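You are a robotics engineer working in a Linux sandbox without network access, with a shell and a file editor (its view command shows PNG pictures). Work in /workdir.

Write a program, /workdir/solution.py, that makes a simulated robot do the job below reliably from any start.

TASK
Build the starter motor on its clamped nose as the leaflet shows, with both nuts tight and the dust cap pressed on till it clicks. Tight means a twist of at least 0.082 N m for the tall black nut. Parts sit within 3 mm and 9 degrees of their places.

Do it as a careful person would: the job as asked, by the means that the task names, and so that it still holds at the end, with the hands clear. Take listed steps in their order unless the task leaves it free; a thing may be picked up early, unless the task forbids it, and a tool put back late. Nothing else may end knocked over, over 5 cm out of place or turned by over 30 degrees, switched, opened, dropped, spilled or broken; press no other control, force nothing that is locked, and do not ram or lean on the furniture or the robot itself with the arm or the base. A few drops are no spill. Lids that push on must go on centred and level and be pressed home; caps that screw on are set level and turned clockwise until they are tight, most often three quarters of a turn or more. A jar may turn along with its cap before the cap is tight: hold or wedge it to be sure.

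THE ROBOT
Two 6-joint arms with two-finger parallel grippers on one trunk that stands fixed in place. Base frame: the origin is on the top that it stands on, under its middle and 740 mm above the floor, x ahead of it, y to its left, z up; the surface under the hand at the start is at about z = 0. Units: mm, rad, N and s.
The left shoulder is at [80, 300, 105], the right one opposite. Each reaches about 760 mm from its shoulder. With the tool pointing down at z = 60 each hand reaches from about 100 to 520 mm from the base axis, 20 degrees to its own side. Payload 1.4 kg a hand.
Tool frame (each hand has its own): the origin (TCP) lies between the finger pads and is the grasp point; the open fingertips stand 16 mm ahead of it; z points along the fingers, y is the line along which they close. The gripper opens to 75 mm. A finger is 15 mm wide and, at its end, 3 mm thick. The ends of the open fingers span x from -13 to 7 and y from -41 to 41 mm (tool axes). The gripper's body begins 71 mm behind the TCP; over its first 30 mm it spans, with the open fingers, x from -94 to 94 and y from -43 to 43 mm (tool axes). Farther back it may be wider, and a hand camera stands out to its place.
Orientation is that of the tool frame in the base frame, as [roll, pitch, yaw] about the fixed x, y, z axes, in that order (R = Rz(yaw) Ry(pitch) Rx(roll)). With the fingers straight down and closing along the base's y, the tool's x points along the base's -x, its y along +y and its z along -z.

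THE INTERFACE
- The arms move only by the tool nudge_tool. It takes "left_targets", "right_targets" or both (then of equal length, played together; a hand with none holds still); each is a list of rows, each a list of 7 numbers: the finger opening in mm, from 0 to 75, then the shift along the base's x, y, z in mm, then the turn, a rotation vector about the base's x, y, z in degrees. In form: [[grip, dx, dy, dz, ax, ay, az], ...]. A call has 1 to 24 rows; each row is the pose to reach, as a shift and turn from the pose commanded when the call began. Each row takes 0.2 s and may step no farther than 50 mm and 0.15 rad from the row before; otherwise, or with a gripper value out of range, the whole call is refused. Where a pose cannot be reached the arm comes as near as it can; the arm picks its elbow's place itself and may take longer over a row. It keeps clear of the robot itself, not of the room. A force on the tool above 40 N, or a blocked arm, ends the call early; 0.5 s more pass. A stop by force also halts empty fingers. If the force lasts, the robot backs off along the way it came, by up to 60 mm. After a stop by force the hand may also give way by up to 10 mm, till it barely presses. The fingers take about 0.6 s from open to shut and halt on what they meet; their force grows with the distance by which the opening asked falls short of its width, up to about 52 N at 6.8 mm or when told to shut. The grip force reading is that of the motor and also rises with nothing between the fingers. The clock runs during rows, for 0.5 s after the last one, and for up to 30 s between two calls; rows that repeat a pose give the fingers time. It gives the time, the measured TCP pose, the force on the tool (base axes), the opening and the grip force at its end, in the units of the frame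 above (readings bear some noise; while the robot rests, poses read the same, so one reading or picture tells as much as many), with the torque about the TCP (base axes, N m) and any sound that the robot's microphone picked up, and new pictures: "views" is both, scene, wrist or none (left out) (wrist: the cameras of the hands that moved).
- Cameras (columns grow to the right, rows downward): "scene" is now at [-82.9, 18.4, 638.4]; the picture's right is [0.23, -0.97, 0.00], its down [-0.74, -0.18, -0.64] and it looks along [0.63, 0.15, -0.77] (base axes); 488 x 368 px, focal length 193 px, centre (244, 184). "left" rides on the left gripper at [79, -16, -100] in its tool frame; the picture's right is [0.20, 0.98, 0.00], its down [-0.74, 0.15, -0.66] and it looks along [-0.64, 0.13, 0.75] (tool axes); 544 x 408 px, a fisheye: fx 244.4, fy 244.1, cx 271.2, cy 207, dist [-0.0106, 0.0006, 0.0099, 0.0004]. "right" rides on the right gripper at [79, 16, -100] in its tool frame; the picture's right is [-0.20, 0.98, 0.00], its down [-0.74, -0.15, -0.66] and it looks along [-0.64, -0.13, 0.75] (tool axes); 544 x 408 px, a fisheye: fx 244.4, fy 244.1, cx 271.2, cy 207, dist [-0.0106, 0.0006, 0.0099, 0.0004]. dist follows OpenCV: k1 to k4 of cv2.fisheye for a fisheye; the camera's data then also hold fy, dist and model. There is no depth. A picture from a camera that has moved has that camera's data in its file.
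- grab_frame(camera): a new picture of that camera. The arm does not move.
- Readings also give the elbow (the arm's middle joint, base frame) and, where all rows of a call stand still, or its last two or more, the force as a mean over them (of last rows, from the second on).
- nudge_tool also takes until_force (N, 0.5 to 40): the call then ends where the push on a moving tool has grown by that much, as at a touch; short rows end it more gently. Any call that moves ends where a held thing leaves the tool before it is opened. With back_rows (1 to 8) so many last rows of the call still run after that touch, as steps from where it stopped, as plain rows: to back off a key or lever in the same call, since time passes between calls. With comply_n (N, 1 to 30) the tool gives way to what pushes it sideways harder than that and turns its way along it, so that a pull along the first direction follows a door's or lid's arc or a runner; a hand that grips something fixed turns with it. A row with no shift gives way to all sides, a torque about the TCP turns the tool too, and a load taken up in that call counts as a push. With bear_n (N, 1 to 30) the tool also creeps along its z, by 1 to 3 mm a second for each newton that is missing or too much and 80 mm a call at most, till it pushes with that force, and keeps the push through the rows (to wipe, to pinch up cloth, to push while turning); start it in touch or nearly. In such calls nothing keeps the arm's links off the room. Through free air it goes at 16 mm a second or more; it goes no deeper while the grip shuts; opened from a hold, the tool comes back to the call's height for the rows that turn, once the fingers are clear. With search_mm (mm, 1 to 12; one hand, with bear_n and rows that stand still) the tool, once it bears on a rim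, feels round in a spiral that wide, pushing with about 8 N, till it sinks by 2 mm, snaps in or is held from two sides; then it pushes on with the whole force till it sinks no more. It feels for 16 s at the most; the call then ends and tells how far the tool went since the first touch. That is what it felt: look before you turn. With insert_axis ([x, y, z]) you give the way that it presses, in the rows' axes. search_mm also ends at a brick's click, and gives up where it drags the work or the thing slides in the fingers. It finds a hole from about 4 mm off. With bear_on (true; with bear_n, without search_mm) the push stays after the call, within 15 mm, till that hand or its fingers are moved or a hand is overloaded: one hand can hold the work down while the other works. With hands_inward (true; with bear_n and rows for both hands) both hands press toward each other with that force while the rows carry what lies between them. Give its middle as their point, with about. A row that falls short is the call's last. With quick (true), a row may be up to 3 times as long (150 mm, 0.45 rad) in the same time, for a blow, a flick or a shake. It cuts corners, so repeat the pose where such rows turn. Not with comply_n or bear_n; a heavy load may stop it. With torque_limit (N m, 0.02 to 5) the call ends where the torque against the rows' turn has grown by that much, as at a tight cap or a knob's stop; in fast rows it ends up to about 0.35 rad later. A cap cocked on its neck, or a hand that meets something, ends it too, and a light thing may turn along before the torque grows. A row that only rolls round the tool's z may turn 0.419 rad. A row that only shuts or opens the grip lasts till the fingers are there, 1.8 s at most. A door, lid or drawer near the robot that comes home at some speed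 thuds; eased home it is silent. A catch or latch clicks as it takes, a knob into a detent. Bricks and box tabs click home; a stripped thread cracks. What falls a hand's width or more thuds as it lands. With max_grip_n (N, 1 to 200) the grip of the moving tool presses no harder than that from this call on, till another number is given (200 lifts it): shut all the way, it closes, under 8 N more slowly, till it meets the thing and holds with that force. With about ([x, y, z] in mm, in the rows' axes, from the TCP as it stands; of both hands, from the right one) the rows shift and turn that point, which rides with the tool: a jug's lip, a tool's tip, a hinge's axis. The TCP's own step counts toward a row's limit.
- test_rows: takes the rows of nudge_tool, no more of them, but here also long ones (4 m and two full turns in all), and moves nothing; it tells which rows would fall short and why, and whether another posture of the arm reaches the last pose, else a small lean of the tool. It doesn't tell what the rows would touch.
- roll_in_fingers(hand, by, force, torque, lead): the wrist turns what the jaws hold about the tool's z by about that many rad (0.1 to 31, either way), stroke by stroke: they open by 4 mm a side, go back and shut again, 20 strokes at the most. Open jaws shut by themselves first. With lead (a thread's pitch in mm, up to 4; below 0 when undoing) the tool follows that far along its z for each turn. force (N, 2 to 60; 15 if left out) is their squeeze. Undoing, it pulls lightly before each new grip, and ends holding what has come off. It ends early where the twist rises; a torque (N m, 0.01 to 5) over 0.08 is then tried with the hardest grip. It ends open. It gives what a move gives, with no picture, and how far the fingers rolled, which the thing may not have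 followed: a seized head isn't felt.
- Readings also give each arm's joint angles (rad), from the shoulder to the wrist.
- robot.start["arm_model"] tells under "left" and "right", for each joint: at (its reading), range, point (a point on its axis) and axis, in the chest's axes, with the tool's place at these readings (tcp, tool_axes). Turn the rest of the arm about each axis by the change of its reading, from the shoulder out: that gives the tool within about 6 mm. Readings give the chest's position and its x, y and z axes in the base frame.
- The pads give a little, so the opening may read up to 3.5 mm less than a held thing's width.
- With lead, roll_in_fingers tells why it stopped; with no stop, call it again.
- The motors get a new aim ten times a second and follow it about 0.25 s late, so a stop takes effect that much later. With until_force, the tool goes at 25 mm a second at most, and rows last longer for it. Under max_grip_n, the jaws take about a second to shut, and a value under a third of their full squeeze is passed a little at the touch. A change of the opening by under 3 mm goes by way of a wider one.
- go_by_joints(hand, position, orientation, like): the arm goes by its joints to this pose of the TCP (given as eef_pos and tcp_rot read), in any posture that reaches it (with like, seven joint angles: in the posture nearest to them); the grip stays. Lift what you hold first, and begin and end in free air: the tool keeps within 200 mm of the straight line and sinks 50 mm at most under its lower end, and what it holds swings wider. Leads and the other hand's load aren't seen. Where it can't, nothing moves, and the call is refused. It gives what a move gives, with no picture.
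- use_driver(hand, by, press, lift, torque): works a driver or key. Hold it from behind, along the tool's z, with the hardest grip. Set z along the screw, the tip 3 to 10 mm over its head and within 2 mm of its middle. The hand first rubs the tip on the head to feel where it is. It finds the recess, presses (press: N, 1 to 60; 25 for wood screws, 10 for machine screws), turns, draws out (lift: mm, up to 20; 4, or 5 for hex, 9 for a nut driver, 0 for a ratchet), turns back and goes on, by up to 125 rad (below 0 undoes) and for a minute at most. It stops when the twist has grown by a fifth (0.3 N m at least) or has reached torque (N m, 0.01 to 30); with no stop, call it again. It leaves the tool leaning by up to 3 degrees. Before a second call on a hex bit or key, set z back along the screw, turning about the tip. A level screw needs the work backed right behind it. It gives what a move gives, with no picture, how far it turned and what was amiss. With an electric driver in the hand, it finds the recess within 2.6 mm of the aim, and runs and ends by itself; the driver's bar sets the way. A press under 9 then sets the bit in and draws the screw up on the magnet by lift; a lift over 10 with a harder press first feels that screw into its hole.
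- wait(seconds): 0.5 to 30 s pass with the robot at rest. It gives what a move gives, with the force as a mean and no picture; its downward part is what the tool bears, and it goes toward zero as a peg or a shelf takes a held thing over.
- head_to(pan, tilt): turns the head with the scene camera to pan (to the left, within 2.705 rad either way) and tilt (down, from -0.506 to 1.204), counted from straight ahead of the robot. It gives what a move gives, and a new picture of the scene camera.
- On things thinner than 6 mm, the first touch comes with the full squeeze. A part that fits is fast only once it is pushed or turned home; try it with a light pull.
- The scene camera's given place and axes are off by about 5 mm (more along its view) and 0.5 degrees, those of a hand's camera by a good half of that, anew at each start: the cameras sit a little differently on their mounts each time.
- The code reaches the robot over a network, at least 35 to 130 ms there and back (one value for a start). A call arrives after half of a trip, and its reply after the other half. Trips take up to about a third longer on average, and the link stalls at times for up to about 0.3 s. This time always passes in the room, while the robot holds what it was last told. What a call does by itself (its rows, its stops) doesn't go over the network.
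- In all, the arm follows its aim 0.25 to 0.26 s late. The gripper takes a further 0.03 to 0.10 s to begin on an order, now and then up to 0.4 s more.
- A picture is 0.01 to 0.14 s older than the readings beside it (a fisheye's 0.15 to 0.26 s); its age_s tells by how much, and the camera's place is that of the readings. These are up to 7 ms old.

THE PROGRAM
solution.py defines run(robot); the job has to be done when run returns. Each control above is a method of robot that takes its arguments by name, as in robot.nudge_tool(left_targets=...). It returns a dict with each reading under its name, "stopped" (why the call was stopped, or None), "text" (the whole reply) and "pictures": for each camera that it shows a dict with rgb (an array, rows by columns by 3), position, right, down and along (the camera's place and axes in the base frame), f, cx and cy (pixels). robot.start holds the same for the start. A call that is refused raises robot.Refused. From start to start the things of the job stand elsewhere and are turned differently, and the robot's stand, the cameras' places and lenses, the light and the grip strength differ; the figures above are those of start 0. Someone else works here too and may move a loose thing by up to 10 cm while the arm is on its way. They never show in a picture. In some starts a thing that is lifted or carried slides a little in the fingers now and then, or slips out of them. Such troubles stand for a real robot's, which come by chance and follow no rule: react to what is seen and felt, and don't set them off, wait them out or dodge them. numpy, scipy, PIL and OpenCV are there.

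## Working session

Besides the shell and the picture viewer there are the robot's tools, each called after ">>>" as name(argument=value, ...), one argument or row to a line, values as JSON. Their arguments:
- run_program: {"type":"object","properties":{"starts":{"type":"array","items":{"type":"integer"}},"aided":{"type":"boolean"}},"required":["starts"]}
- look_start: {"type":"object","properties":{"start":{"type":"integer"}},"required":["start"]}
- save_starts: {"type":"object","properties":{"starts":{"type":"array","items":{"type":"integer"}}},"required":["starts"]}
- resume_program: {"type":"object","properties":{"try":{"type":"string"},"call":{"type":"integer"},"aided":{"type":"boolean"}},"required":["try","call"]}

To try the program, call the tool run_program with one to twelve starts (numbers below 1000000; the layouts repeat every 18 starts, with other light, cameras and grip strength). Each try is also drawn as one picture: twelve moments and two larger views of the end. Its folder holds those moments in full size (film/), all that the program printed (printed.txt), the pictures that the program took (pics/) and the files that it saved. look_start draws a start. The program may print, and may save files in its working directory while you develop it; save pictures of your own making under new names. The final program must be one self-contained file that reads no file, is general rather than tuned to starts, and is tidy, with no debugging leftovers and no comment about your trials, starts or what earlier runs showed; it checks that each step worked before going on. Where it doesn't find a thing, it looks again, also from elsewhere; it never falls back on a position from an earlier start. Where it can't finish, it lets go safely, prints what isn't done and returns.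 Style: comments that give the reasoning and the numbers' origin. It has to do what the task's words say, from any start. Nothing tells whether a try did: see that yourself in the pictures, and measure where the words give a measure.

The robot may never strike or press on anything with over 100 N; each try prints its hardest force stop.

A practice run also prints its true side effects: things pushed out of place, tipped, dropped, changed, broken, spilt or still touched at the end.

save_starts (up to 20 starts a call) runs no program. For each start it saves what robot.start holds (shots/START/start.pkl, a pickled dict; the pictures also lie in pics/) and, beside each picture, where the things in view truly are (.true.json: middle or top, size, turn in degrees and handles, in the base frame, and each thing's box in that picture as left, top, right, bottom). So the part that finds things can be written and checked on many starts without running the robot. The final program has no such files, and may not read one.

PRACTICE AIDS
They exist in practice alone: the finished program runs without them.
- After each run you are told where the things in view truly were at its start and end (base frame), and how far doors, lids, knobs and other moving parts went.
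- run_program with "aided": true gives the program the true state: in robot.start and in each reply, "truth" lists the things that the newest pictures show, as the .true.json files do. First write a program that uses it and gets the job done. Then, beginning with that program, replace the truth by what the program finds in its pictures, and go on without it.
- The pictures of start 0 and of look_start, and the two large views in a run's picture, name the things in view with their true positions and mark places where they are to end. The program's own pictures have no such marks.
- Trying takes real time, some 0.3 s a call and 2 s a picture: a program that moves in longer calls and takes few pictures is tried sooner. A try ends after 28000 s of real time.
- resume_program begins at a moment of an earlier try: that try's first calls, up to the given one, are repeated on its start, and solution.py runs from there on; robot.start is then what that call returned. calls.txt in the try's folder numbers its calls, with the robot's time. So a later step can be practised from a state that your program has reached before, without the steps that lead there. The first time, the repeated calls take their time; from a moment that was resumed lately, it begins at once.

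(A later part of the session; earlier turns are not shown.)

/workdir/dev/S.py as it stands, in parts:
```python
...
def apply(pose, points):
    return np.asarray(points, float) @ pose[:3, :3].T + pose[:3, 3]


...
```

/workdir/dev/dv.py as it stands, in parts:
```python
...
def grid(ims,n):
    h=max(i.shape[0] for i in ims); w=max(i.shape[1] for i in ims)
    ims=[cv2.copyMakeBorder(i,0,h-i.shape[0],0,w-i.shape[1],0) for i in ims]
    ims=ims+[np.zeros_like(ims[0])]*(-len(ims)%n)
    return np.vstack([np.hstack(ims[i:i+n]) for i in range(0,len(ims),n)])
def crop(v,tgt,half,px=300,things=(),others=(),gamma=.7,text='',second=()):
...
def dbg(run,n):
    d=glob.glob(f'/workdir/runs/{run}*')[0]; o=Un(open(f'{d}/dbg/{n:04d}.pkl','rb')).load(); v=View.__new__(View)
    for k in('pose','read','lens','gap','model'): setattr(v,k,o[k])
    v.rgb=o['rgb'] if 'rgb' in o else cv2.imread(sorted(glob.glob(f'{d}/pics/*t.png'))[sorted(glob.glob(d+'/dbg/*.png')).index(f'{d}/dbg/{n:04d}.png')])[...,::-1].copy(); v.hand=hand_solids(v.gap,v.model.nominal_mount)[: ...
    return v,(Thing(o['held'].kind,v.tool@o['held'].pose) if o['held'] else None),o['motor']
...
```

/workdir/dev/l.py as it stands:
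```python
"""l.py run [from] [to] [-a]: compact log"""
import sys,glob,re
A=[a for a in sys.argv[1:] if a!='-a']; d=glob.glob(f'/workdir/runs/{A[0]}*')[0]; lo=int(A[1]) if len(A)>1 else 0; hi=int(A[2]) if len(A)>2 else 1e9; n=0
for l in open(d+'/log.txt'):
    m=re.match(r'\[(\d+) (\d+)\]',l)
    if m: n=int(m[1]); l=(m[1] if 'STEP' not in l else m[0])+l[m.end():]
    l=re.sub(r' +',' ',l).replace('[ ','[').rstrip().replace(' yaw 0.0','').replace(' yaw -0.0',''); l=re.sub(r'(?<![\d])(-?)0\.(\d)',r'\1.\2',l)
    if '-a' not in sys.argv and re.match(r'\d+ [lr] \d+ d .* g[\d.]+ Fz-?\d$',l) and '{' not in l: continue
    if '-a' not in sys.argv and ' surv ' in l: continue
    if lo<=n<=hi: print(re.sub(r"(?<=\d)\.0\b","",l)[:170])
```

View /workdir/tmp/a.png

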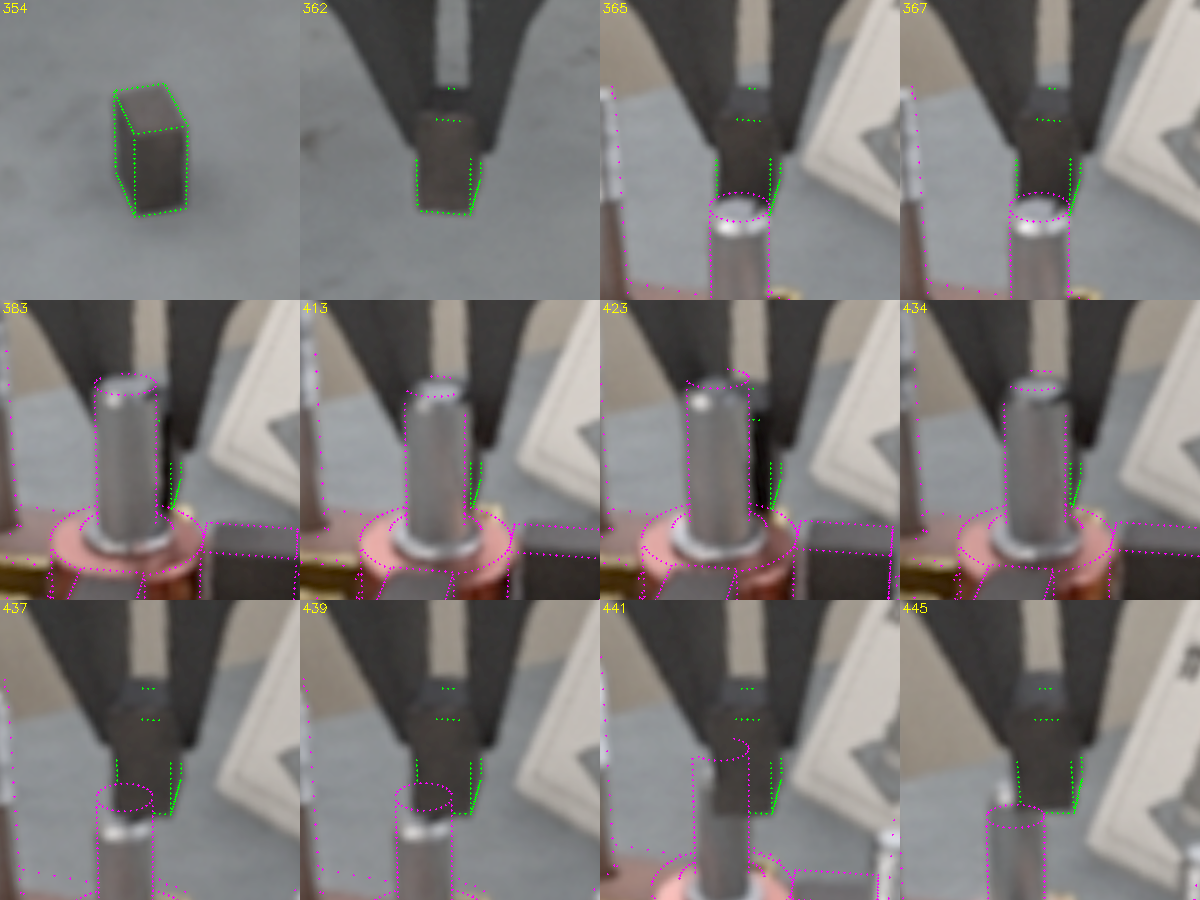

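```bash
cd /workdir/dev; python l.py 052_start210 430 560 -a 2>/dev/null | cut -c1-120 | grep -v BARRED | head -120
```

```text
430 line_up m.5/37 [7.1 .0 12.5] rot[-1.7 -.3 .2]
431 l 3 d [-2.2 -2.6 -.8] 1 g6.8 Fz5
432 line_up m.7/35 [7.3 .0 12.2] rot[-1.9 .2 .1]
433 l 4 d [-2.4 -2.7 -8.4] 1 g6.8 Fz13
434 peck m.9/34 [7.8 1.8 9] rot[-2.4 -.1 .1]
435 l 3 d [3.4 5.7 9.5] 3 g6.8 Fz-3
436 l 4 d [-.7 -3.3 16.4] 2 g6.8 Fz6
437 line_up m1.6/13 [1.7 -1 25.8] rot[1.9 .8 -.6]
438 l 5 d [-3.2 -1.7 -16.4] 2 g6.8 Fz23
439 line_up m4/14 [-2.4 -2.5 18.9] rot[1 1.4 -.6]
440 l 3 d [-3.1 -2.8 -.9] 0 g6.8 Fz25
441 line_up m2.6/20 [-.7 -2.2 20.6] rot[-.1 1.5 -1.1]
442 l 3 d [-1 -1.9 -2.7] 0 g6.8 Fz27
443 line_up m1/24 [-1.5 -2.3 21.4] rot[-.8 1.7 -1]
444 l 4 d [.2 .3 -9.9] 0 g6.8 Fz10 stopped in row 3 (left hand): the force on the tool passed its limit at 44 N (the rea
445 peck m4.8/15 [7 -2.4 28.8] rot[-4.8 2.8 -.7]
446 line_up m3.9/31 [3.8 -3.2 26.9] rot[-5 3.1 -.6]
447 l 5 d [-1.1 -.5 -14.7] 6 g6.8 Fz26
448 line_up m1.6/39 [3.7 -6.1 18.8] rot[-2 1.5 -.2]
448 load [.1 .1 .1] [.0 -.3 .1] s30 [3.8 -5.9 19] rot[-2.3 1.5 -.2]
449 l 3 d [-.1 1.2 -1.8] 1 g6.8 Fz24
450 line_up m2.4/32 [6.9 -5.9 17.8] rot[-2 1.6 -.3]
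451 l 3 d [-1.6 -1 -2.6] 0 g6.8 Fz26
452 line_up m1.4/29 [6.8 -6.1 17.8] rot[-1.9 2 -.3]
453 l 5 d [-.5 -.5 -10.3] 0 g6.8 Fz3 stopped in row 4 (left hand): the force on the tool passed its limit at 46 N (the r
454 peck m4.7/18 [6.7 -6.3 20] rot[-3.4 2.7 -.4]
455 l 3 d [-3.3 4.8 7.4] 4 g6.8 Fz-2
456 line_up m2/21 [1.9 -1.7 21.7]
457 l 5 d [-3.7 -1.6 -13.2] 1 g6.8 Fz5
458 line_up m4.2/26 [9.9 -4 12] rot[-1.4 .9 -.2]
459 l 3 d [-6.7 -2.8 -.1] 1 g6.8 Fz-1
460 line_up m1.8/29 [10 -4.8 11.9] rot[-1.9 1 .4]
461 l 3 d [-6 -1.5 -.2] 1 g6.8 Fz5
462 line_up m1.3/31 [10.1 -5.3 11.9] rot[-2.5 1.2 .5]
463 l 4 d [-5.8 -1.5 -7.9] 1 g6.8 Fz14
464 peck m1.6/32 [11.6 -5.9 11.1] rot[-3.2 1.8 .2]
465 l 5 d [4.9 2.2 23.7] 0 g6.8 Fz-1
466 line_up m4.9/40 [-10.9 8.7 20.1] rot[3.4 -2 -.1]
467 l 5 d [6.5 -1.5 -13.5] 2 g6.8 Fz11
468 line_up m1.5/42 [-8.3 7.3 11.6] rot[1.8 -1.2 -.8]
469 l 3 d [1.1 .6 -.3] 0 g6.8 Fz11
470 line_up m.5/42 [-8.2 7.4 11.5] rot[1.8 -1.1 -.7]
471 l 3 d [5.7 -.2 -1.2] 1 g6.8 Fz17
472 line_up m.7/41 [-8.2 7.4 11.4] rot[1.7 -1.3 -.6]
473 l 5 d [5.7 -.4 -9.3] 1 g6.8 Fz26
474 peck m2.8/21 [-4.7 7.6 6.1] rot[1.2 -1.6 -.9]
475 l 4 d [-11 1.7 8.5] 2 g6.8 Fz12
476 l 4 d [11.8 3.2 14.4] 2 g6.8 Fz-2
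477 line_up m3.5/40 [-5.9 6.2 13.8] rot[2.6 -1.6 .0]
478 l 4 d [2.1 -1.3 -9.5] 2 g6.8 Fz13
479 line_up m1.3/41 [-5.5 2.8 11.1] rot[1.6 -.3 -.4]
480 l 3 d [2.1 1.3 -1.5] 1 g6.8 Fz16
481 line_up m.4/43 [-5.4 2.8 11.2] rot[1.2 -.3 -.5]
482 l 3 d [2.4 1.2 -1] 1 g6.8 Fz21
483 line_up m.4/41 [-5.3 2.8 11.2] rot[1.1 -.2 -.5]
484 l 4 d [2.3 1.2 -8.9] 1 g7 Fz27
485 peck m2.5/18 [-2.8 2.3 5.7]
485 PRINT Trying again: the carbon brush won't go in
486 l 6 d [-4.7 -1.1 17.8] 1 g7 Fz-3
488 l 15 d [-102.1 -39.6 -91.1] 45 g6.8 Fz0
490 l 4 d [-9.5 -2.7 -21.8] 2 g6.8 Fz2
491 l 4 d [-1.7 -.3 -6.9] 1 g6.8 Fz1
492 l 2 d [.0 .0 .0] 0 g23.9 Fz-1
493 l 5 d [.3 .4 31.1] 0 g23.9 Fz-1
[493 537] STEP 7 carbon brush cpu 103
495 plan 8 left cost 1.4 lean 25
497 l 6 d [1.9 1.5 118.1] 0 g23.9 Fz-2
498 l 2 d [.0 .0 .0] 0 g23.9 Fz-2
500 l 6 d [14.5 2.1 -123.2] 8 g23.9 Fz1
501 rival 56
501 rival 48
501 rival 20
501 like [245 91.6 7.4] [-16 -1.4 .0] 1 L56 s56 p96
502 l 5 d [-15.7 -3.1 -20.4] 1 g23.9 Fz2
503 l 3 d [.5 .4 -10.4] 0 g23.9 Fz2
504 l 2 d [.0 .0 .0] 0 g6.8 Fz-0
505 l 5 d [.4 .6 30.2] 0 g6.8 Fz-2
506 load [.4 .4 .0] [.1 -.0 1.3] s40
508 l 13 d [117.5 55.9 99.9] 44 g6.8 Fz8
509 line_up m1/15 [8.5 1.7 28.4] rot[-.8 .3 1.5]
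510 l 5 d [-4.6 -6.6 -18] 2 g6.8 Fz24
511 line_up m3.3/7 [9.8 -.9 20.7] rot[-2.8 .2 -.1]
511 load [.0 -.1 -.0] [-.0 -.0 .0] s5 [9.8 -1 20.7] rot[-2.8 .2 -.0]
512 l 3 d [-2.8 2 -1] 0 g6.8 Fz18
513 line_up m1.8/11 [13.2 -1 21.4] rot[-3.6 1.3 -.2]
514 l 3 d [-.4 -1.7 -1.4] 0 g6.8 Fz23
515 line_up m1.8/9 [13.6 -2.7 20.2] rot[-3.9 1.3 -.3]
516 l 5 d [-1.3 -1.1 -9.9] 0 g6.8 Fz37
517 peck m.9/9 [14.8 -2.8 18.1] rot[-4.7 1.5 -.2]
518 l 4 d [4.1 4.7 23.1] 0 g6.8 Fz3
519 line_up m4/11 [11.3 -1.5 27.4] rot[-2.2 .8 .3]
520 l 5 d [-4.5 -5.3 -16.7] 1 g6.8 Fz24
521 line_up m2.4/7 [11.4 -2.5 20.6] rot[-2.9 .9 -.3]
521 load [-.0 .1 .0] [.0 .0 .0] s9 [11.4 -2.4 20.6] rot[-2.9 .9 -.3]
522 l 3 d [-2.3 .1 -1.9] 0 g6.8 Fz28
523 line_up m2.5/9 [13.4 -3 21.4] rot[-3.2 1.2 -.4]
524 l 3 d [-2 -.9 -2.2] 0 g6.8 Fz31
525 line_up m.2/10 [13.4 -3 21.4] rot[-4 1.5 -.4]
526 l 4 d [-.0 -.1 -9.1] 0 g6.8 Fz15 stopped in row 3 (left hand): the force on the tool passed its limit at 46 N (the r
527 peck m3.9/5 [17.4 -.3 28.5] rot[-5.7 3 -.6]
528 line_up m.3/6 [17.3 -.3 28.7] rot[-5.6 3 -.6]
529 l 5 d [-9.6 -11.9 -18] 6 g6.8 Fz31
530 line_up m3.4/8 [15 -3.2 20.6] rot[-4.2 .5 -.3]
530 load [.0 -.0 .0] [-.0 -.0 -.0] s7 [15 -3.2 20.6] rot[-4.2 .5 -.3]
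531 l 3 d [-2.9 1.8 -1.1] 0 g6.8 Fz34
532 line_up m1.4/7 [14.6 -4.4 20.3] rot[-4.5 1.1 -.1]
533 l 3 d [-.1 1.4 -.9] 0 g6.8 Fz38
534 line_up m1.8/6 [14 -3.4 19.6] rot[-4.8 1.5 .0]
535 l 4 d [1.7 -.0 -8.8] 0 g6.8 Fz14 stopped in row 2 (left hand): the force on the tool passed its limit at 45 N (the r
536 peck m3.1/8 [14.4 -3.4 27.8] rot[-5.9 2.7 .3]
537 line_up m3.2/9 [11.2 -3.5 27.8] rot[-5.8 2.8 .3]
538 l 5 d [-7 -5.6 -17] 7 g6.8 Fz33
539 line_up m3.2/7 [13 -4.8 20.2] rot[-2.6 1 -.4]
539 load [-.0 .0 -.0] [.0 .0 .0] s4 [13 -4.7 20.2] rot[-2.6 1 -.4]
540 l 3 d [-2.9 -1.3 -1.7] 0 g6.8 Fz12
541 line_up m1.5/10 [18.4 -5.9 10.5] rot[-4 .1 .3]
542 l 3 d [-8 -4.9 -.0] 2 g6.8 Fz10
543 line_up m1.4/11 [18.8 -6.2 10.4] rot[-4.3 .7 .5]
544 l 5 d [-8.4 -4.7 -7.8] 2 g6.8 Fz21
545 peck m2.6/10 [20.2 -6.6 7.2] rot[-4.9 1 .5]
```

```bash
cd /workdir/dev; cat src/h_plan.py
```

```text
# ---------------------------------------------------------------------------------------------
# The leaflet's steps, and how to hold each part
# ---------------------------------------------------------------------------------------------
HOVER = 30      # from this high over its grasp the hand looks at a part
APPROACH = 12   # from this high over the first thing that a part can meet it looks at the motor
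PECK = 4        # a try goes from so far over a rim to so far under it; a miss presses with 9 N
THREAD = 6.0    # a nut slides down its stud till it is this high over its washer


class Step:
    """One part and its place.

    seat:   its pose on the nose
    rim:    how high over the seat it is when it has to slip onto or into something
    width:  its width between the fingers, and tip: how high up it their ends come
    leans:  the hand's leans that suit it, in degrees, the best first
    let_go: how high over the seat it is let go, where the hand can't follow it down
    above:  how high over the seat it has to pass something else on its way to the rim
    swerve: how far outward it keeps till it is nearly down at the rim"""

    def __init__(self, kind, seat, rim, width, tip, leans=(25, 32, 18, 40, 10), let_go=0.0, above=0, swerve=0):
        self.kind, self.seat, self.rim, self.width, self.tip = kind, seat, rim, width, tip
        self.leans, self.let_go, self.swerve = leans, let_go, swerve
        self.lookout = rim + APPROACH + 8 * (kind is BRUSH)      # the shaft would hide a brush
        self.arrival = max(self.lookout, above + APPROACH)
        self.flanged = kind.radius > STUD
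        self.opening = min(75, max(width, 12) + 12)
        self.releasing = width + 4

    def grasp(self, lean, heading, tip):
        """The tool's pose on the part, whose axis passes amid what the pads cover of it."""
        hand = hand_pose(0, lean * DEG)
        if not -40 < lean < 50:
            grip = min(tip + 5.5, self.kind.height - 3)
            return turn(Z, heading * DEG) @ shift(z=grip) @ hand @ shift(z=-12)
        # The finger's lowest corner dips so far into the part's outline; its end is 12 mm wide.
        dip, slope = min(6, self.kind.prisms[0].top - tip) if tip < 10 else 6, np.tan(abs(lean) * DEG)
        behind = (min(12 * np.cos(lean * DEG), dip / (slope + 1e-9)) - dip * slope) / 2 - 0.7
        side = 1 if lean >= 0 else -1
        return turn(Z, heading * DEG) @ shift(-side * behind, 0, tip) @ hand @ shift(-6 * side, 0, -16)

    def grasps(self, fallen, rough):
        """Each grasp with what speaks against it.

        The fingers keep off the ears of a flange. A part that has fallen over is taken at a slant,
        and so can be turned upright; a thin one that is off its rack, by the fingers' very ends.
        Rough grasps will do to move a part about on the bench."""
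        leans, headings, tip = self.leans, (0, 15, -15, 28, -28) if self.flanged else (0,), self.tip
        if fallen and self.kind.rack:
            leans, tip = (18, 10, 25, 32) + (0, -12, 40, -24) * rough, 0
        elif fallen:
            leans = (50, 57) * (rough or self.kind is ARMATURE) + (70, 90, -90, -70, 115, -57, -50) * rough
        elif rough:
            leans = (25, 32, 18, 40, 10, 47, 0, -12, -24, -33)
        if rough and self.kind is BRUSH:
            headings = (0, 90)
        return [(0.15 * rank + abs(np.sin(2 * heading * DEG)) / 3, self.grasp(lean, heading, tip))
                for rank, lean in enumerate(leans) for heading in headings]


# The heights follow from the parts' sizes: the studs end at 144, the armature's shaft at 140,
# its commutator at 119 and its core at 92. A brush slides down the commutator into its holder.
# With the large bearing, the hand goes so deep that it clears the studs only at these few leans.
STEEP = (18, 25, 10, 32, 40)    # from higher up, a flat part's place shows better
STEPS = [
    Step(LARGE_BEARING, shift(z=48), rim=5, width=26, tip=5.5, leans=(15, 13, -24, -18), let_go=1),
    Step(GASKET, shift(z=50), rim=94, width=56.2, tip=-4, let_go=30),
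    Step(ARMATURE, shift(z=33), rim=25, width=37.4, tip=42),
    Step(CAN, shift(z=52), rim=39.7, width=54, tip=36, above=88),
    Step(PLATE, shift(z=102), rim=42, width=57.2, tip=-0.5),
    *(Step(BRUSH, turn(Z, angle) @ shift(15.9, 0, 105), rim=6, width=7.8, tip=9,
           leans=(18, 25, 10, 32, 3), swerve=6) for angle in BRUSH_ANGLES),
    Step(RED_WASHER, shift(z=120), rim=20, width=17.8, tip=-4, leans=STEEP, let_go=7),
    Step(COVER, shift(z=105), rim=20, width=57, tip=7, above=35),
    Step(SMALL_BEARING, shift(z=128), rim=12, width=22, tip=2.5, let_go=1),
    *(Step(WASHER, shift(x, 0, 128), rim=16, width=16.7, tip=-4, leans=STEEP, let_go=7) for x in (STUD, -STUD)),
    *(Step(NUT, shift(x, 0, 130 + THREAD), rim=14 - THREAD, width=12, tip=3) for x in (STUD, -STUD)),
    Step(CAP, shift(z=128), rim=9, width=32.8, tip=4),
]

# A way to carry a thing. The hand, open by gap, comes down from the pose hover and takes it at the
# pose pick; in closing, the jaws turn it by skew. Later it comes down from the pose arrival to the
# pose place. That is at the thing's seat, unless a stopover is given. In a sweep the hand doesn't
# take the thing, but pushes it along the bench from the one pose to the other.
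Plan = namedtuple("Plan", "cost step arm grasp thing gap skew hover pick arrival place stopover sweep",
                  defaults=[None] * 9)


def cheapest_first(plans):
    return sorted((plan for plan in plans if plan.cost < np.inf), key=lambda plan: plan.cost)


def finger_height(tools, gap):
    """The height of the fingers' lowest corner."""
    return tools[..., Z, 3] + 16 * tools[..., Z, Z] - abs(tools[..., Z, :2]) @ (6, gap / 2)


def tool_poses(thing, grasp, gap):
    """The tool's pose for each turn in which the thing looks the same, kept out of the bench."""
    count = thing.kind.symmetry or 24
    tools = thing.pose @ turn(Z, np.arange(count) * 2 * np.pi / count) @ grasp
    return shift(z=np.maximum(0, -finger_height(tools, gap))) @ tools


def easiest(plan, thing, lead_in, gap, points):
    """The tool pose on the thing to which the arm can best come down the lead-in, and its cost.

    The cost grows near a joint's limit, with a bent or rolled wrist, with one finger lower than
    the other, and with under 10 mm of room."""
    tools = tool_poses(thing, plan.grasp, gap)
    low, high = plan.arm.solve(tools), plan.arm.solve(lead_in @ tools)
    margin = np.minimum(plan.arm.margin(low), plan.arm.margin(high))
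    askew = abs(tools[:, Z, Y])
    costs = 0.02 / (abs(margin) + 0.01) + 0.2 * low[:, 4] ** 2 + 0.1 * low[:, 5] ** 2 + 4 * askew
    body = tools[:, :2] @ np.c_[block((-94, 60), (-44, 44), [-90]), np.ones(4)].T
    costs += 0.02 * (110 - length(abs(body.swapaxes(1, 2)) - SHOULDER[:2]).min(1)).clip(0)      # near a post
    costs[(margin < 0) | (askew > 0.3) | (tools[:, Z, Z] > 0) | plan.arm.bars(tools)] = np.inf
    best = np.inf, tools[0]
    for i in np.argsort(costs):
        if costs[i] >= best[0]:
            break
        room = plan.arm.clearance(np.array([low[i], high[i]]), points, gap).min()
        cost = costs[i] + 4 / (min(abs(room), 10) + 1) - 4 / 11
        if room > 0 and cost < best[0]:
            best = cost, tools[i]
    return best


def with_pick(plans, thing, points):
    """Those of the plans whose hand can get at the thing."""
    skews = [(0, np.eye(4))]
    if thing.lying and thing.kind is not ARMATURE:      # either end may be the top
        skews.append((0, turn(X, np.pi)))
    elif thing.kind in (BRUSH, NUT):        # the jaws square these up
        skews += [(0.8, turn(Z, 0.4)), (0.8, turn(Z, -0.4))]
    found = []
    for plan, (risk, skew) in itertools.product(plans, skews):
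        for toll, gap in ((0, plan.step.opening), (2, plan.step.opening - 7)):
            cost, pick = easiest(plan, thing.turned(skew), shift(z=HOVER), gap, points)
            if cost < np.inf:
                cost += plan.cost + toll + risk
                found.append(plan._replace(cost=cost, thing=thing, gap=gap, skew=skew,
                                           hover=shift(z=HOVER) @ pick, pick=pick))
                break
    return cheapest_first(found)


def with_seat(plans, nose, points):
    """Those of the plans whose hand can bring its part home. The fingertips may land beside it.

    The shaft is as wide as a brush, so the pads rub on it if they face it at a lean under 22 degrees."""
    found = []
    for plan in plans:
        step = plan.step
        low, high = nose.pose @ step.seat @ shift([0, step.swerve], 0, [step.let_go, step.arrival])
        local = apply(inverse(low), points)
        landing = (length(local[:, :2]) < step.kind.radius + 18) & (local[:, Z] < step.tip + 1)
        cost, place = easiest(plan, Thing(step.kind, low), high @ inverse(low), step.releasing, points[~landing])
        cost += 3 * (step.kind is BRUSH and place[:3, X] @ low[:3, X] > np.cos(22 * DEG))
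        found.append(plan._replace(cost=plan.cost + cost, arrival=high @ inverse(low) @ place, place=place))
    return cheapest_first(found)


def with_stopover(plans, stopover, points):
    """Those of the plans whose hand can put its part down like this."""
    found = []
    for plan in plans:
        cost, place = easiest(plan, stopover, shift(z=HOVER), plan.step.opening, points)
        found.append(plan._replace(cost=plan.cost + cost, arrival=shift(z=HOVER) @ place, place=place,
                                   stopover=stopover))
    return cheapest_first(found)


def ways_out(thing, points, bare):
    """Level shifts that bring a thing onto the bare bench, first those that leave ample room for the
    fingers all round it. On the way it meets nothing but what it lies on or against already."""
    shadow = Solid([(*corner[:2], z) for corner in thing.corners for z in (-50, 400)])
    points = points[length((points - thing.middle)[:, :2]) < thing.kind.size + 120]
    apart = points[(shadow.distance(points) > 2) & (points[:, Z] > thing.bottom + 2 * thing.askew + 0.5)]
    for wanted, distance in itertools.product((15, 7), range(30, 100, 15)):
        ways = distance * turn(Z, np.arange(24) * 15 * DEG)[:, :3, X]
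        rooms = np.array([shadow.distance(points - way).min(initial=100) for way in ways])
        for way in ways[np.argsort(-rooms)[:np.sum(rooms > wanted)]]:
            if length((bare - thing.middle - way)[:, :2]).min() < 30 and all(
                    (shadow.distance(apart - share * way) > 0).all() for share in np.linspace(0.1, 0.9, 7)):
                yield way


def sweeps(thing, step, arms, points, bare):
    """Plans to push a thing out into the open with the shut fingers, from within its bore or from
    behind it. If they can't reach the bench there, they may yet pass over a rack's base."""
    if thing.bottom > 45 or thing.racked and thing.kind is not GASKET:      # on the motor or on a peg
        return
    bore = max([0] + [radius for *_, radius in thing.kind.prisms[0].holes])
    lift, gap = shift(z=HOVER), 1
    for way in ways_out(thing, points, bare):
        starts = [bore - 10] * (bore > 10) + [((thing.corners - thing.middle) @ unit(way)).min() - 10]
        for start, tip, lean, arm in itertools.product(starts, (0, max(7, thing.bottom)), (10, 25), arms):
            spot = Thing(PEG, shift(*(thing.middle + start * unit(way))[:2]))       # round: any heading will do
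            plan = Plan(0, step, arm, shift(z=tip) @ hand_pose(0, lean * DEG) @ shift(-6, 0, -16))
            cost, pick = easiest(plan, spot, lift, gap, np.vstack([points, thing.bulk]))
            tools = shift(*np.linspace(0, way + 10 * unit(way), 12).T) @ pick
            joints = arm.solve(np.array([*tools, lift @ tools[-1]]))
            if cost < np.inf and arm.margin(joints).min() > 0 and arm.clearance(joints, points, gap).min() > 0:
                yield plan._replace(cost=cost + 0.1 * tip + 0.01 * length(way), thing=thing, gap=gap, sweep=True,
                                    hover=lift @ pick, pick=pick, arrival=lift @ tools[-1],
                                    place=shift(z=-tip * (tip < 15)) @ tools[-1])
```

```bash
cd /workdir/dev; cat src/g_arm.py
```

```text
# ---------------------------------------------------------------------------------------------
# Moving an arm
# ---------------------------------------------------------------------------------------------
PARK = np.array([0.3, -0.75, 1.75, 1.3, 0, 0])      # the left arm, folded back over its own side
JOINT_RESERVE = 0.04    # the commands lie up to 0.02 rad from the readings and must stay in range


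class Trouble(Exception):
    """A step went wrong; another try may work."""


class GiveUp(Exception):
    """The job can't be finished."""


class Arm:
    """One arm: its readings turned into the map's frame, its moves and its camera."""

    def __init__(self, robot, side):
        self.robot, self.side, self.reply = robot, side, robot.start
        self.model = ArmModel(side, inverse(self.read_pose) @ camera_pose(robot.start["pictures"][side]))
        self.mirror = np.ones(6) if side == "left" else np.array([-1, 1, 1, 1, -1, -1])
        self.aim = self.read_pose       # what it would read at rest if nothing were in its way
        self.grip = 75.0                # the opening last asked for
        self.held = None                # the thing in the fingers, in tool axes
        self.width = 0.0                # how wide it is between them
        self.first_sight = None         # the first view in which it sat there as it does now
        self.correction = np.eye(4)     # what the last picture of the motor added to the model
        self.tint = None
        self.snapped = False            # whether a snap was heard since it last took something
        self.barred = []                # tool poses that bring the robot too near itself
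        self.neighbour = None           # points on the other arm, which is parked while this one works

    def reading(self, name):
        return self.reply[f"{self.side}_{name}"]

    @property
    def gap(self):
        return self.reading("finger_gap")

    @property
    def gripping(self):
        """Whether the fingers are on what they closed on; their pads give by up to 3.5 mm."""
        return -4.5 < self.gap - self.width < 2

    @property
    def read_pose(self):
        roll, pitch, yaw = self.reading("tcp_rot")
        return shift(*self.reading("eef_pos")) @ turn(Z, yaw) @ turn(Y, pitch) @ turn(X, roll)

    @property
    def joints(self):
        return self.model.true_joints(solve_joints(self.model.nominal_base, self.read_pose))

    @property
    def pose(self):
        return self.correction @ chain(self.model.base(), self.joints)[6]

    @property
    def load(self):
        """The held thing in the map's frame."""
        return Thing(self.held.kind, self.pose @ self.held.pose)

    def solve(self, pose):
        return solve_joints(self.model.base(), pose)

    def limits(self):
        """The joints' usable range. It is their readings that are limited."""
        offsets = self.model.errors[ArmModel.OFFSET]
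        return JOINT_MIN + offsets + JOINT_RESERVE, JOINT_MAX + offsets - JOINT_RESERVE

    def margin(self, joints):
        low, high = self.limits()
        return np.nan_to_num(np.minimum(joints - low, high - joints).min(-1), nan=-1.0)

    def look(self):
        view = View(self.robot.grab_frame(camera=self.side)["pictures"][self.side], self.model, self.gap)
        view.pose = self.correction @ view.pose
        if self.tint is not None:
            view.find_bench(self.tint)
        return view

    def targets(self, aims, grip):
        """A row to each of the poses, which are given as read. A turn may go on past 180 degrees."""
        rows = np.insert(difference(np.array(aims), self.aim) / np.repeat([1, DEG], 3), 0, grip, 1)
        for before, row in zip(rows[:, 4:], rows[1:, 4:]):
            row -= 360 * unit(row) * (length(row - before) > 180)
        return {f"{self.side}_targets": rows.tolist()}

    def send(self, aims, **options):
        """Runs the rows; tells why they were stopped, if they were."""
        for first in range(0, len(aims), 24):
            some = aims[first:first + 24]
            self.reply = self.robot.nudge_tool(**self.targets(some, self.grip), **options)
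            self.snapped |= any(sound in str(self.reply.get("heard")) for sound in ("snap", "click"))
            short = "out of reach" in self.reply["text"]
            self.aim = self.read_pose if self.reply["stopped"] or short or "bear_n" in options else some[-1]
            if short:
                raise Trouble(f"the {self.side} arm fell short")
            if self.reply["stopped"]:
                return self.reply["stopped"]
        return None

    def as_read(self, joints):
        if np.isnan(joints).any():
            raise Trouble(f"a place is beyond the {self.side} arm")
        return chain(self.model.nominal_base, self.model.read_joints(joints))[6]

    def line(self, poses, speed, turn_rate=0.4):
        """Rows that lead straight from pose to pose, at so many mm and rad a second."""
        aims = [self.aim]
        for pose in poses:
            way = difference(self.as_read(self.solve(inverse(self.correction) @ pose)), aims[-1])
            count = 1 + int(max(length(way[:3]) / speed, length(way[3:]) / turn_rate) / 0.2)
            aims += [moved(aims[-1], way * (i + 1) / count) for i in range(count)]
        return aims[1:]

    def glide(self, aims, share):
        """A move through free air. Friction and the load leave the hand some millimetres off;
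        the share of that which would come again the next time is allowed for."""
        stopped = self.send(aims + aims[-1:] * 2)
        if stopped:
            raise Trouble(stopped.split(" (the")[0].split(";")[0])
        self.aim = moved(self.aim, share * difference(self.read_pose, self.aim))

    def slide(self, *poses):
        aims = self.line(poses, 60)
        self.glide(aims, 0.5)
        if self.read_pose[Z, 3] > aims[-1][Z, 3] + 2.5:     # it may have come to rest on something
            self.aim = shift(z=1) @ aims[-1]

    def reach(self, pose):
        """Slides again and again till the hand is as near as the joints' friction lets it get."""
        for _ in range(5):
            self.slide(pose)
            if (abs(difference(pose, self.pose)[:3]) < (1.2, 1.2, 0.8)).all():
                break

    def push(self, pose, **options):
        """A slow move that may meet something. The arm gives way at 2.3 N a millimetre."""
        aims = self.line([pose], 25)
        return self.send(aims + aims[-1:] * 2, **options)

        self.grip = float(np.clip(opening, 0, 75))
        self.send([self.aim] * 2)

    def close_on(self, width):
        """Asks for 10 mm less: the pads give by 3.5 mm, and the full squeeze takes 6.8 mm."""
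        self.width = width
        self.set_grip(width - 10)

    def check_grip(self):
        if not self.gripping:
            raise Trouble(f"the {self.held.kind.name} has left the fingers")

    def parked_skin(self):
        """Points a good way round its links and its hand when it is parked."""
        frames = chain(self.model.base(), PARK * self.mirror)
        corners = np.vstack([frames[1:5, :3, 3], apply(frames[6], [[-60, 0, -100], [60, 0, -100], [0, 0, -20]])])
        spine = np.linspace(corners[:-1], corners[1:], 8).reshape(-1, 1, 3)
        return (spine + 60 * unit(np.array(block(*[(-1, 0, 1)] * 3)))).reshape(-1, 3)

    def clearance(self, joints, points, gap, held=None):
        """How near the hand, what it holds and the forearm come to the points, at each posture.
        What is farther back than the fingers counts as a little larger, and keeps off the bench too."""
        solids = hand_solids(gap, self.model.nominal_mount)
        body = np.vstack([solid.corners for solid in solids[2:]])
        points = np.vstack([points, self.neighbour])
        result = []
        for frames in chain(self.model.base(), joints):
            tool = frames[6]
            near = points[length(points - apply(tool, [0, 0, -110])) < 260]
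            local = apply(inverse(tool), near)
            distances = [solid.distance(local) - spare for solid, spare in zip(solids, (0, 0, 1, 5, 5))]
            distances.append(apply(tool, body)[:, Z] - 5)
            if held:
                distances.append(held.distance(local))
            # The links are some 35 mm in radius; the last is a motor that stands out 85 mm from the wrist.
            spine = np.vstack([frames[2:5, :3, 3], apply(frames[4], [-66, 0, 0])])
            distances.append(spine[:, Z] - 45)
            for start, end in zip(spine, spine[1:]):
                along = ((near - start) @ (end - start) / length(end - start) ** 2).clip(0, 1)
                distances.append(length(near - start - np.outer(along, end - start)) - 42)
            result.append(np.concatenate(distances).min())
        return np.array(result)

    def raised(self, joints, height):
        """The posture with the tool at least that high. Where the wrist's range ends, it leans."""
        pose = chain(self.model.base(), joints)[6]
        lifted = self.solve(shift(z=max(0, height - pose[Z, 3])) @ pose)
        if np.isnan(lifted).any():
            return joints - (0, max(0, height - pose[Z, 3]) / 500, 0, 0, 0, 0)
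        return lifted.clip(*self.limits())

    def path(self, corners):
        """Postures from corner to corner, each within a row's reach of the one before."""
        path = []
        for start, end in zip(corners, corners[1:]):
            tools = chain(self.model.base(), np.linspace(start, end, 21))[:, 6]
            steps = difference(tools[1:], tools[:-1])
            rows = 20 * max(length(steps[:, :3]).max() / 36, length(steps[:, 3:]).max() / 0.13)
            path += list(np.linspace(start, end, 1 + int(np.ceil(rows - 1e-3)))[1:])
        return np.array(path or corners[-1:])

    def routes(self, goal, points):
        """Ways to a posture: first those that keep well clear of the points, from the lowest up."""
        start = self.joints
        ends = chain(self.model.base(), np.array([start, goal]))[:, 6, :3, 3]
        narrow = []
        for drawn_in, height in itertools.product((False, True), (0, 90, 140, 190, 230, 280)):
            corners = [start, self.raised(start, height), self.raised(goal, height), goal]
            if drawn_in:
                corners[2:2] = [np.r_[joints[0], (joints[1:4] + PARK[1:4]) / 2, joints[4:]]
                                for joints in corners[1:3]]
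            path = self.path(corners)
            probes = np.vstack(np.linspace(np.vstack([start, path[:-1]]), path, 4)[1:])
            tools = chain(self.model.base(), probes)[:, 6]
            bulk = np.vstack([[0, 0, 16], *([self.held.bulk] if self.held else [])])
            room = np.minimum(self.clearance(probes, points, max(self.grip, self.gap), self.held),
                              (tools[:, Z, :3] @ bulk.T).min(1) + tools[:, Z, 3])
            # The arm cuts corners by up to 15 mm at speed, but begins and ends exactly.
            spare = (room - np.minimum(20, length(tools[:, None, :3, 3] - ends).min(1) / 4)).min()
            if spare > 0:
                yield path
            else:
                narrow.append((0.2 * len(narrow) - spare, path))
        yield from (path for _, path in sorted(narrow, key=lambda way: way[0]))

    def allows(self, postures, grip=0):
        """Whether the robot, which keeps clear of itself, would go through these."""
        aims = [self.as_read(joints) for joints in postures[::-1 - len(postures) // 25][::-1]]
        return "fall short" not in self.robot.test_rows(**self.targets(aims, max(grip, self.grip)))["text"]

    def travel(self, goal, points):
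        """Goes to a posture, clear of the points."""
        self.correction = np.eye(4)
        path = next(filter(self.allows, self.routes(goal, points)), None)
        if path is None:
            raise Trouble(f"the {self.side} arm finds no way")
        self.glide([self.as_read(joints) for joints in path], 0.7)

    def bars(self, tools):
        """Which of the tool poses are much like one that is barred."""
        return np.any([length(difference(tools, pose) / np.repeat([10, 0.1], 3)) < 1 for pose in self.barred], 0)

    def may_go(self, high, low, grip):
        """Whether the hand may come down from one pose to the other, with room to either side."""
        around = shift(*disc(6, 6).T)
        postures = [*np.linspace(self.joints, self.solve(high), 8)[1:-1],
                    *self.solve(around @ high), *self.solve(around @ low)]
        return self.allows([joints for joints in postures if self.margin(joints) > -0.01], grip)
```

```bash
cd /workdir/dev; cat dv.py | head -60; ls ../runs/052_start210 | head; ls ../runs/052_start210/pics | sed -n '1,5p'; ls ../runs/052_start210/pics | wc -l
```

```text
from surv import *
KINDS=[v for v in vars(S).values() if isinstance(v,Kind)]; BY={k.name:k for k in KINDS}
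def grid(ims,n):
    h=max(i.shape[0] for i in ims); w=max(i.shape[1] for i in ims)
    ims=[cv2.copyMakeBorder(i,0,h-i.shape[0],0,w-i.shape[1],0) for i in ims]
    ims=ims+[np.zeros_like(ims[0])]*(-len(ims)%n)
    return np.vstack([np.hstack(ims[i:i+n]) for i in range(0,len(ims),n)])
def crop(v,tgt,half,px=300,things=(),others=(),gamma=.7,text='',second=()):
    d=np.asarray(tgt,float)-v.eye; D=length(d); z=d/D; x=unit(np.cross(z,[0,0,1.])); y=np.cross(z,x)
    a=(np.arange(px)-(px-1)/2)*2*half/px
    o=sample(v.rgb,v.project(np.asarray(tgt)+a[None,:,None]*x+a[:,None,None]*y),cv2.INTER_CUBIC)
    o=np.ascontiguousarray((255*(o[...,::-1]/255.)**gamma).astype(np.uint8))
    for A,B,c in((things,[*others,*second],(0,255,0)),(second,[*others,*things],(255,0,255))):
      if A:
        Q=visible_edges(v,A,B)[0]-v.eye
        for q in np.stack([Q@x,Q@y],-1)/(Q@z)[...,None]*D*px/2/half+(px-1)/2: cv2.circle(o,tuple((q*8).astype(int).tolist()),5,c,-1,cv2.LINE_8,3)
    cv2.putText(o,text,(2,12),0,.42,(0,255,255),1)
    return o
def truth_thing(t):
    k=BY[t['name']]
    if t['tilt']>45: return None
    return Thing(k,shift(*t['centre'][:2],t['foot_top_z'][0])@turn(Z,t['yaw']*DEG))
import glob,os,re
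class Un(pickle.Unpickler):
    def persistent_load(s,i): return None if i=='robot' else BY[i[1:]] if i[0]=='K' else STEPS[int(i[1:])] if i[0]=='S' else getattr(S,i[1:])
def dbg(run,n):
    d=glob.glob(f'/workdir/runs/{run}*')[0]; o=Un(open(f'{d}/dbg/{n:04d}.pkl','rb')).load(); v=View.__new__(View)
    for k in('pose','read','lens','gap','model'): setattr(v,k,o[k])
    v.rgb=o['rgb'] if 'rgb' in o else cv2.imread(sorted(glob.glob(f'{d}/pics/*t.png'))[sorted(glob.glob(d+'/dbg/*.png')).index(f'{d}/dbg/{n:04d}.png')])[...,::-1].copy(); v.hand=hand_solids(v.gap,v.model.nominal_mount)[:4]; v.clear=v.clear_pixels(6).astype(np.uint8); v.edges=edge_field(v.rgb); v.find_bench(o['tint'])
    return v,(Thing(o['held'].kind,v.tool@o['held'].pose) if o['held'] else None),o['motor']
np.set_printoptions(suppress=True,linewidth=200,precision=1,floatmode='fixed')
def state(run,upto=1e9):
    fs=glob.glob(glob.glob(f'/workdir/runs/{run}*')[0]+'/state*.pkl'); k=lambda f:int(f.split('state')[1][:-4])
    return Un(open(max((f for f in fs if k(f)<=upto),key=k),'rb')).load()[1]
def views(run,n):
    d=glob.glob(f'/workdir/runs/{run}*')[0]; V=[]; J=state(run)
    for o in Un(open(f'{d}/views{n}.pkl','rb')).load():
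        v=View.__new__(View); v.__dict__.update(o); v.hand=hand_solids(v.gap,v.model.nominal_mount)[:4]; v.clear=v.clear_pixels(6).astype(np.uint8); v.edges=edge_field(v.rgb)
        v.find_bench(J.arms[int(v.model.nominal_base[1,3]<0)].tint); V.append(v)
    return V
def tfind(kind,count,V,known,least=.06):
    LK=S.likeness
    def lk(t,vs,o):
        s=LK(t,vs,o); sc=score([t],vs,o)
        if sc>least: print('  ',t.middle.round().astype(int),'L%.0f s%.0f p%.0f n%d'%(100*s,100*sc,100*paint_share(t,vs,o),len(vs)))
        return s
    S.likeness=lk; r=find(kind,count,V,known); S.likeness=LK; return r
calls.txt
dbg
film
film.png
log.txt
pics
printed.txt
solution.py
state0.pkl
state112.pkl
000_left.json
000_left.png
000_right.json
000_right.png
000_scene.json
1236
```

```bash
cd /workdir/dev; export OMP_NUM_THREADS=1; cat > t24.py <<'E'
from dv import *
import sys
run=sys.argv[1]; half=float(sys.argv[2]); ims=[]
for n in map(int,sys.argv[3:]):
    v,h,m=dbg(run,n)
    ims.append(crop(v,apply(m[0].pose,[0,0,110]),half,300,[h] if h else [],(),.7,str(n),()))
cv2.imwrite('/workdir/tmp/a.png',grid(ims,4))
E
rm -f ../tmp/a.png; python t24.py 052_start210 55 434 437 445 454 464 466 472 474 477 483 485 509
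```

```text
(no output)
```

View /workdir/tmp/a.png

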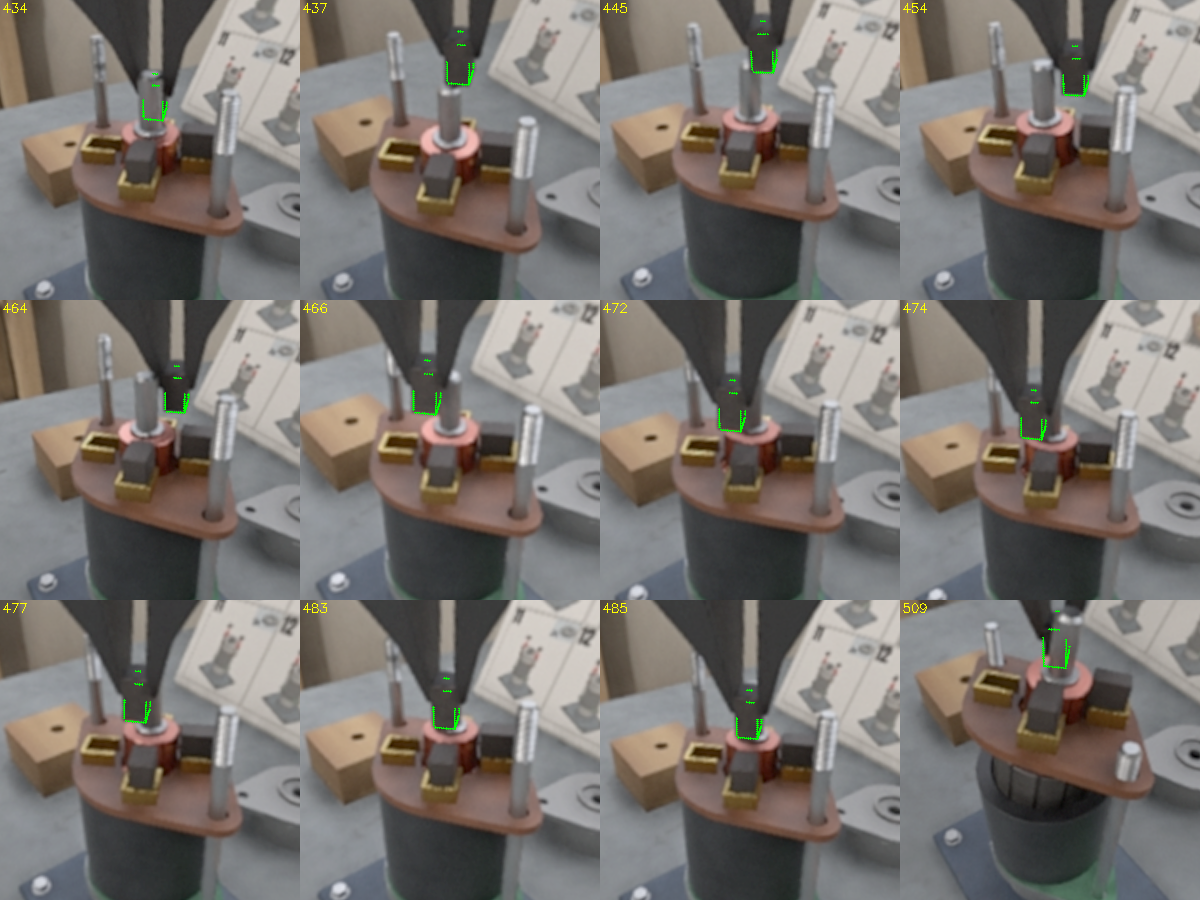

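```bash
cd /workdir/dev; grep -n "def hand_solids" -A28 src/*.py | cut -d- -f3- | cut -c1-140; grep -n "def hand_pose" -A8 src/*.py | cut -c1-140; grep -n "bulk" src/b_shapes.py src/c_parts.py src/d_views.py | cut -c1-200; cat t22.py
```

```text
src/b_shapes.py:132:def hand_solids(gap, mount):
    """The fingers, the gripper's body, its motor and the camera on its stalk, in tool axes."""
    finger = np.array(block((-6, 6), (0, 2.5), [16]) + block((-83, 7), (0, 24), [-58])
                      + block((-83, 7), (0, 6), [-70])) + (0, gap / 2, 0)
    motor = [(*corner, z) for corner in outline([(-44, 0, 34)], 8) for z in (-90, -200)]
    camera = [*apply(mount, block((-10, 10), (-10, 10), (-22, -1))), *block([-20], (-8, 8), (-135, -115))]
    return [Solid(finger), Solid(finger * (1, -1, 1)), Solid(block((-94, 8), (-44, 44), (-92, -67))),
            Solid(motor), Solid(camera)]


src/a_geometry.py:90:def hand_pose(heading, lean):
src/a_geometry.py-91-    """Fingers down, their tips swung toward the heading by the lean; the camera trails."""
src/a_geometry.py-92-    return turn(Z, heading) @ turn(Y, np.pi - lean)
src/a_geometry.py-93-
src/a_geometry.py-94-
src/a_geometry.py-95-# ---------------------------------------------------------------------------------------------
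src/a_geometry.py-96-# Kinematics. The lengths and ranges are those of robot.start["arm_model"], restated for the
src/a_geometry.py-97-# arm stretched straight up, so that both arms share them. The elbow is kept a little bent, which
src/a_geometry.py-98-# leaves a centimetre of reach in hand.
src/c_parts.py:26:        self.bulk = np.vstack([self.skin, *(prism.lid() for prism in prisms if prism.bottom < 4)])
src/c_parts.py:125:    def bulk(self):
src/c_parts.py:127:        return apply(self.pose, self.kind.bulk)
import glob,re,os,numpy as np,sys,collections
T=collections.defaultdict(list)
for d in sorted(glob.glob('/workdir/runs/0[3-9]*')):
    run=os.path.basename(d)
    if run<sys.argv[1] or not os.path.exists(d+'/log.txt'): continue
    for blk in open(d+'/log.txt').read().split('STEP')[1:]:
        if 'carbon' not in blk.split('\n')[0] or 'peck' not in blk: continue
        lean=int(re.search(r'lean (\d+)',blk)[1]); lean=min((3,10,18,25,32),key=lambda x:abs(x-lean))
        seq=re.findall(r' (line_up|peck|sink) \S+ \[(.*?)\]',blk); k=[s[0][0] for s in seq]; s=''.join(k)
        tries=len(re.findall('lp',s)); 
        import pickle
        n=int(re.search(r'\[(\d+) \d+\]\s+peck',blk)[1])
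        from dv import *
        o=Un(open(f'{d}/dbg/{n:04d}.pkl','rb')).load(); tool=o['pose']@inverse(o['model'].mount()); seat=o['motor'][0].pose@o['step'].seat
        T[('near' if tool[:3,0]@seat[:3,0]>0 else 'far',lean)].append((tries,s.count('s'),float(seq[-1][1].split()[2])))
for k in sorted(T):
    a=np.array(T[k]); print(k,len(a),'tries',np.bincount(a[:,0].astype(int))[1:],'sinks',np.bincount(a[:,1].astype(int).clip(0,8))[1:],'z %.1f %.1f'%(a[:,2].mean(),a[:,2].max()))
```

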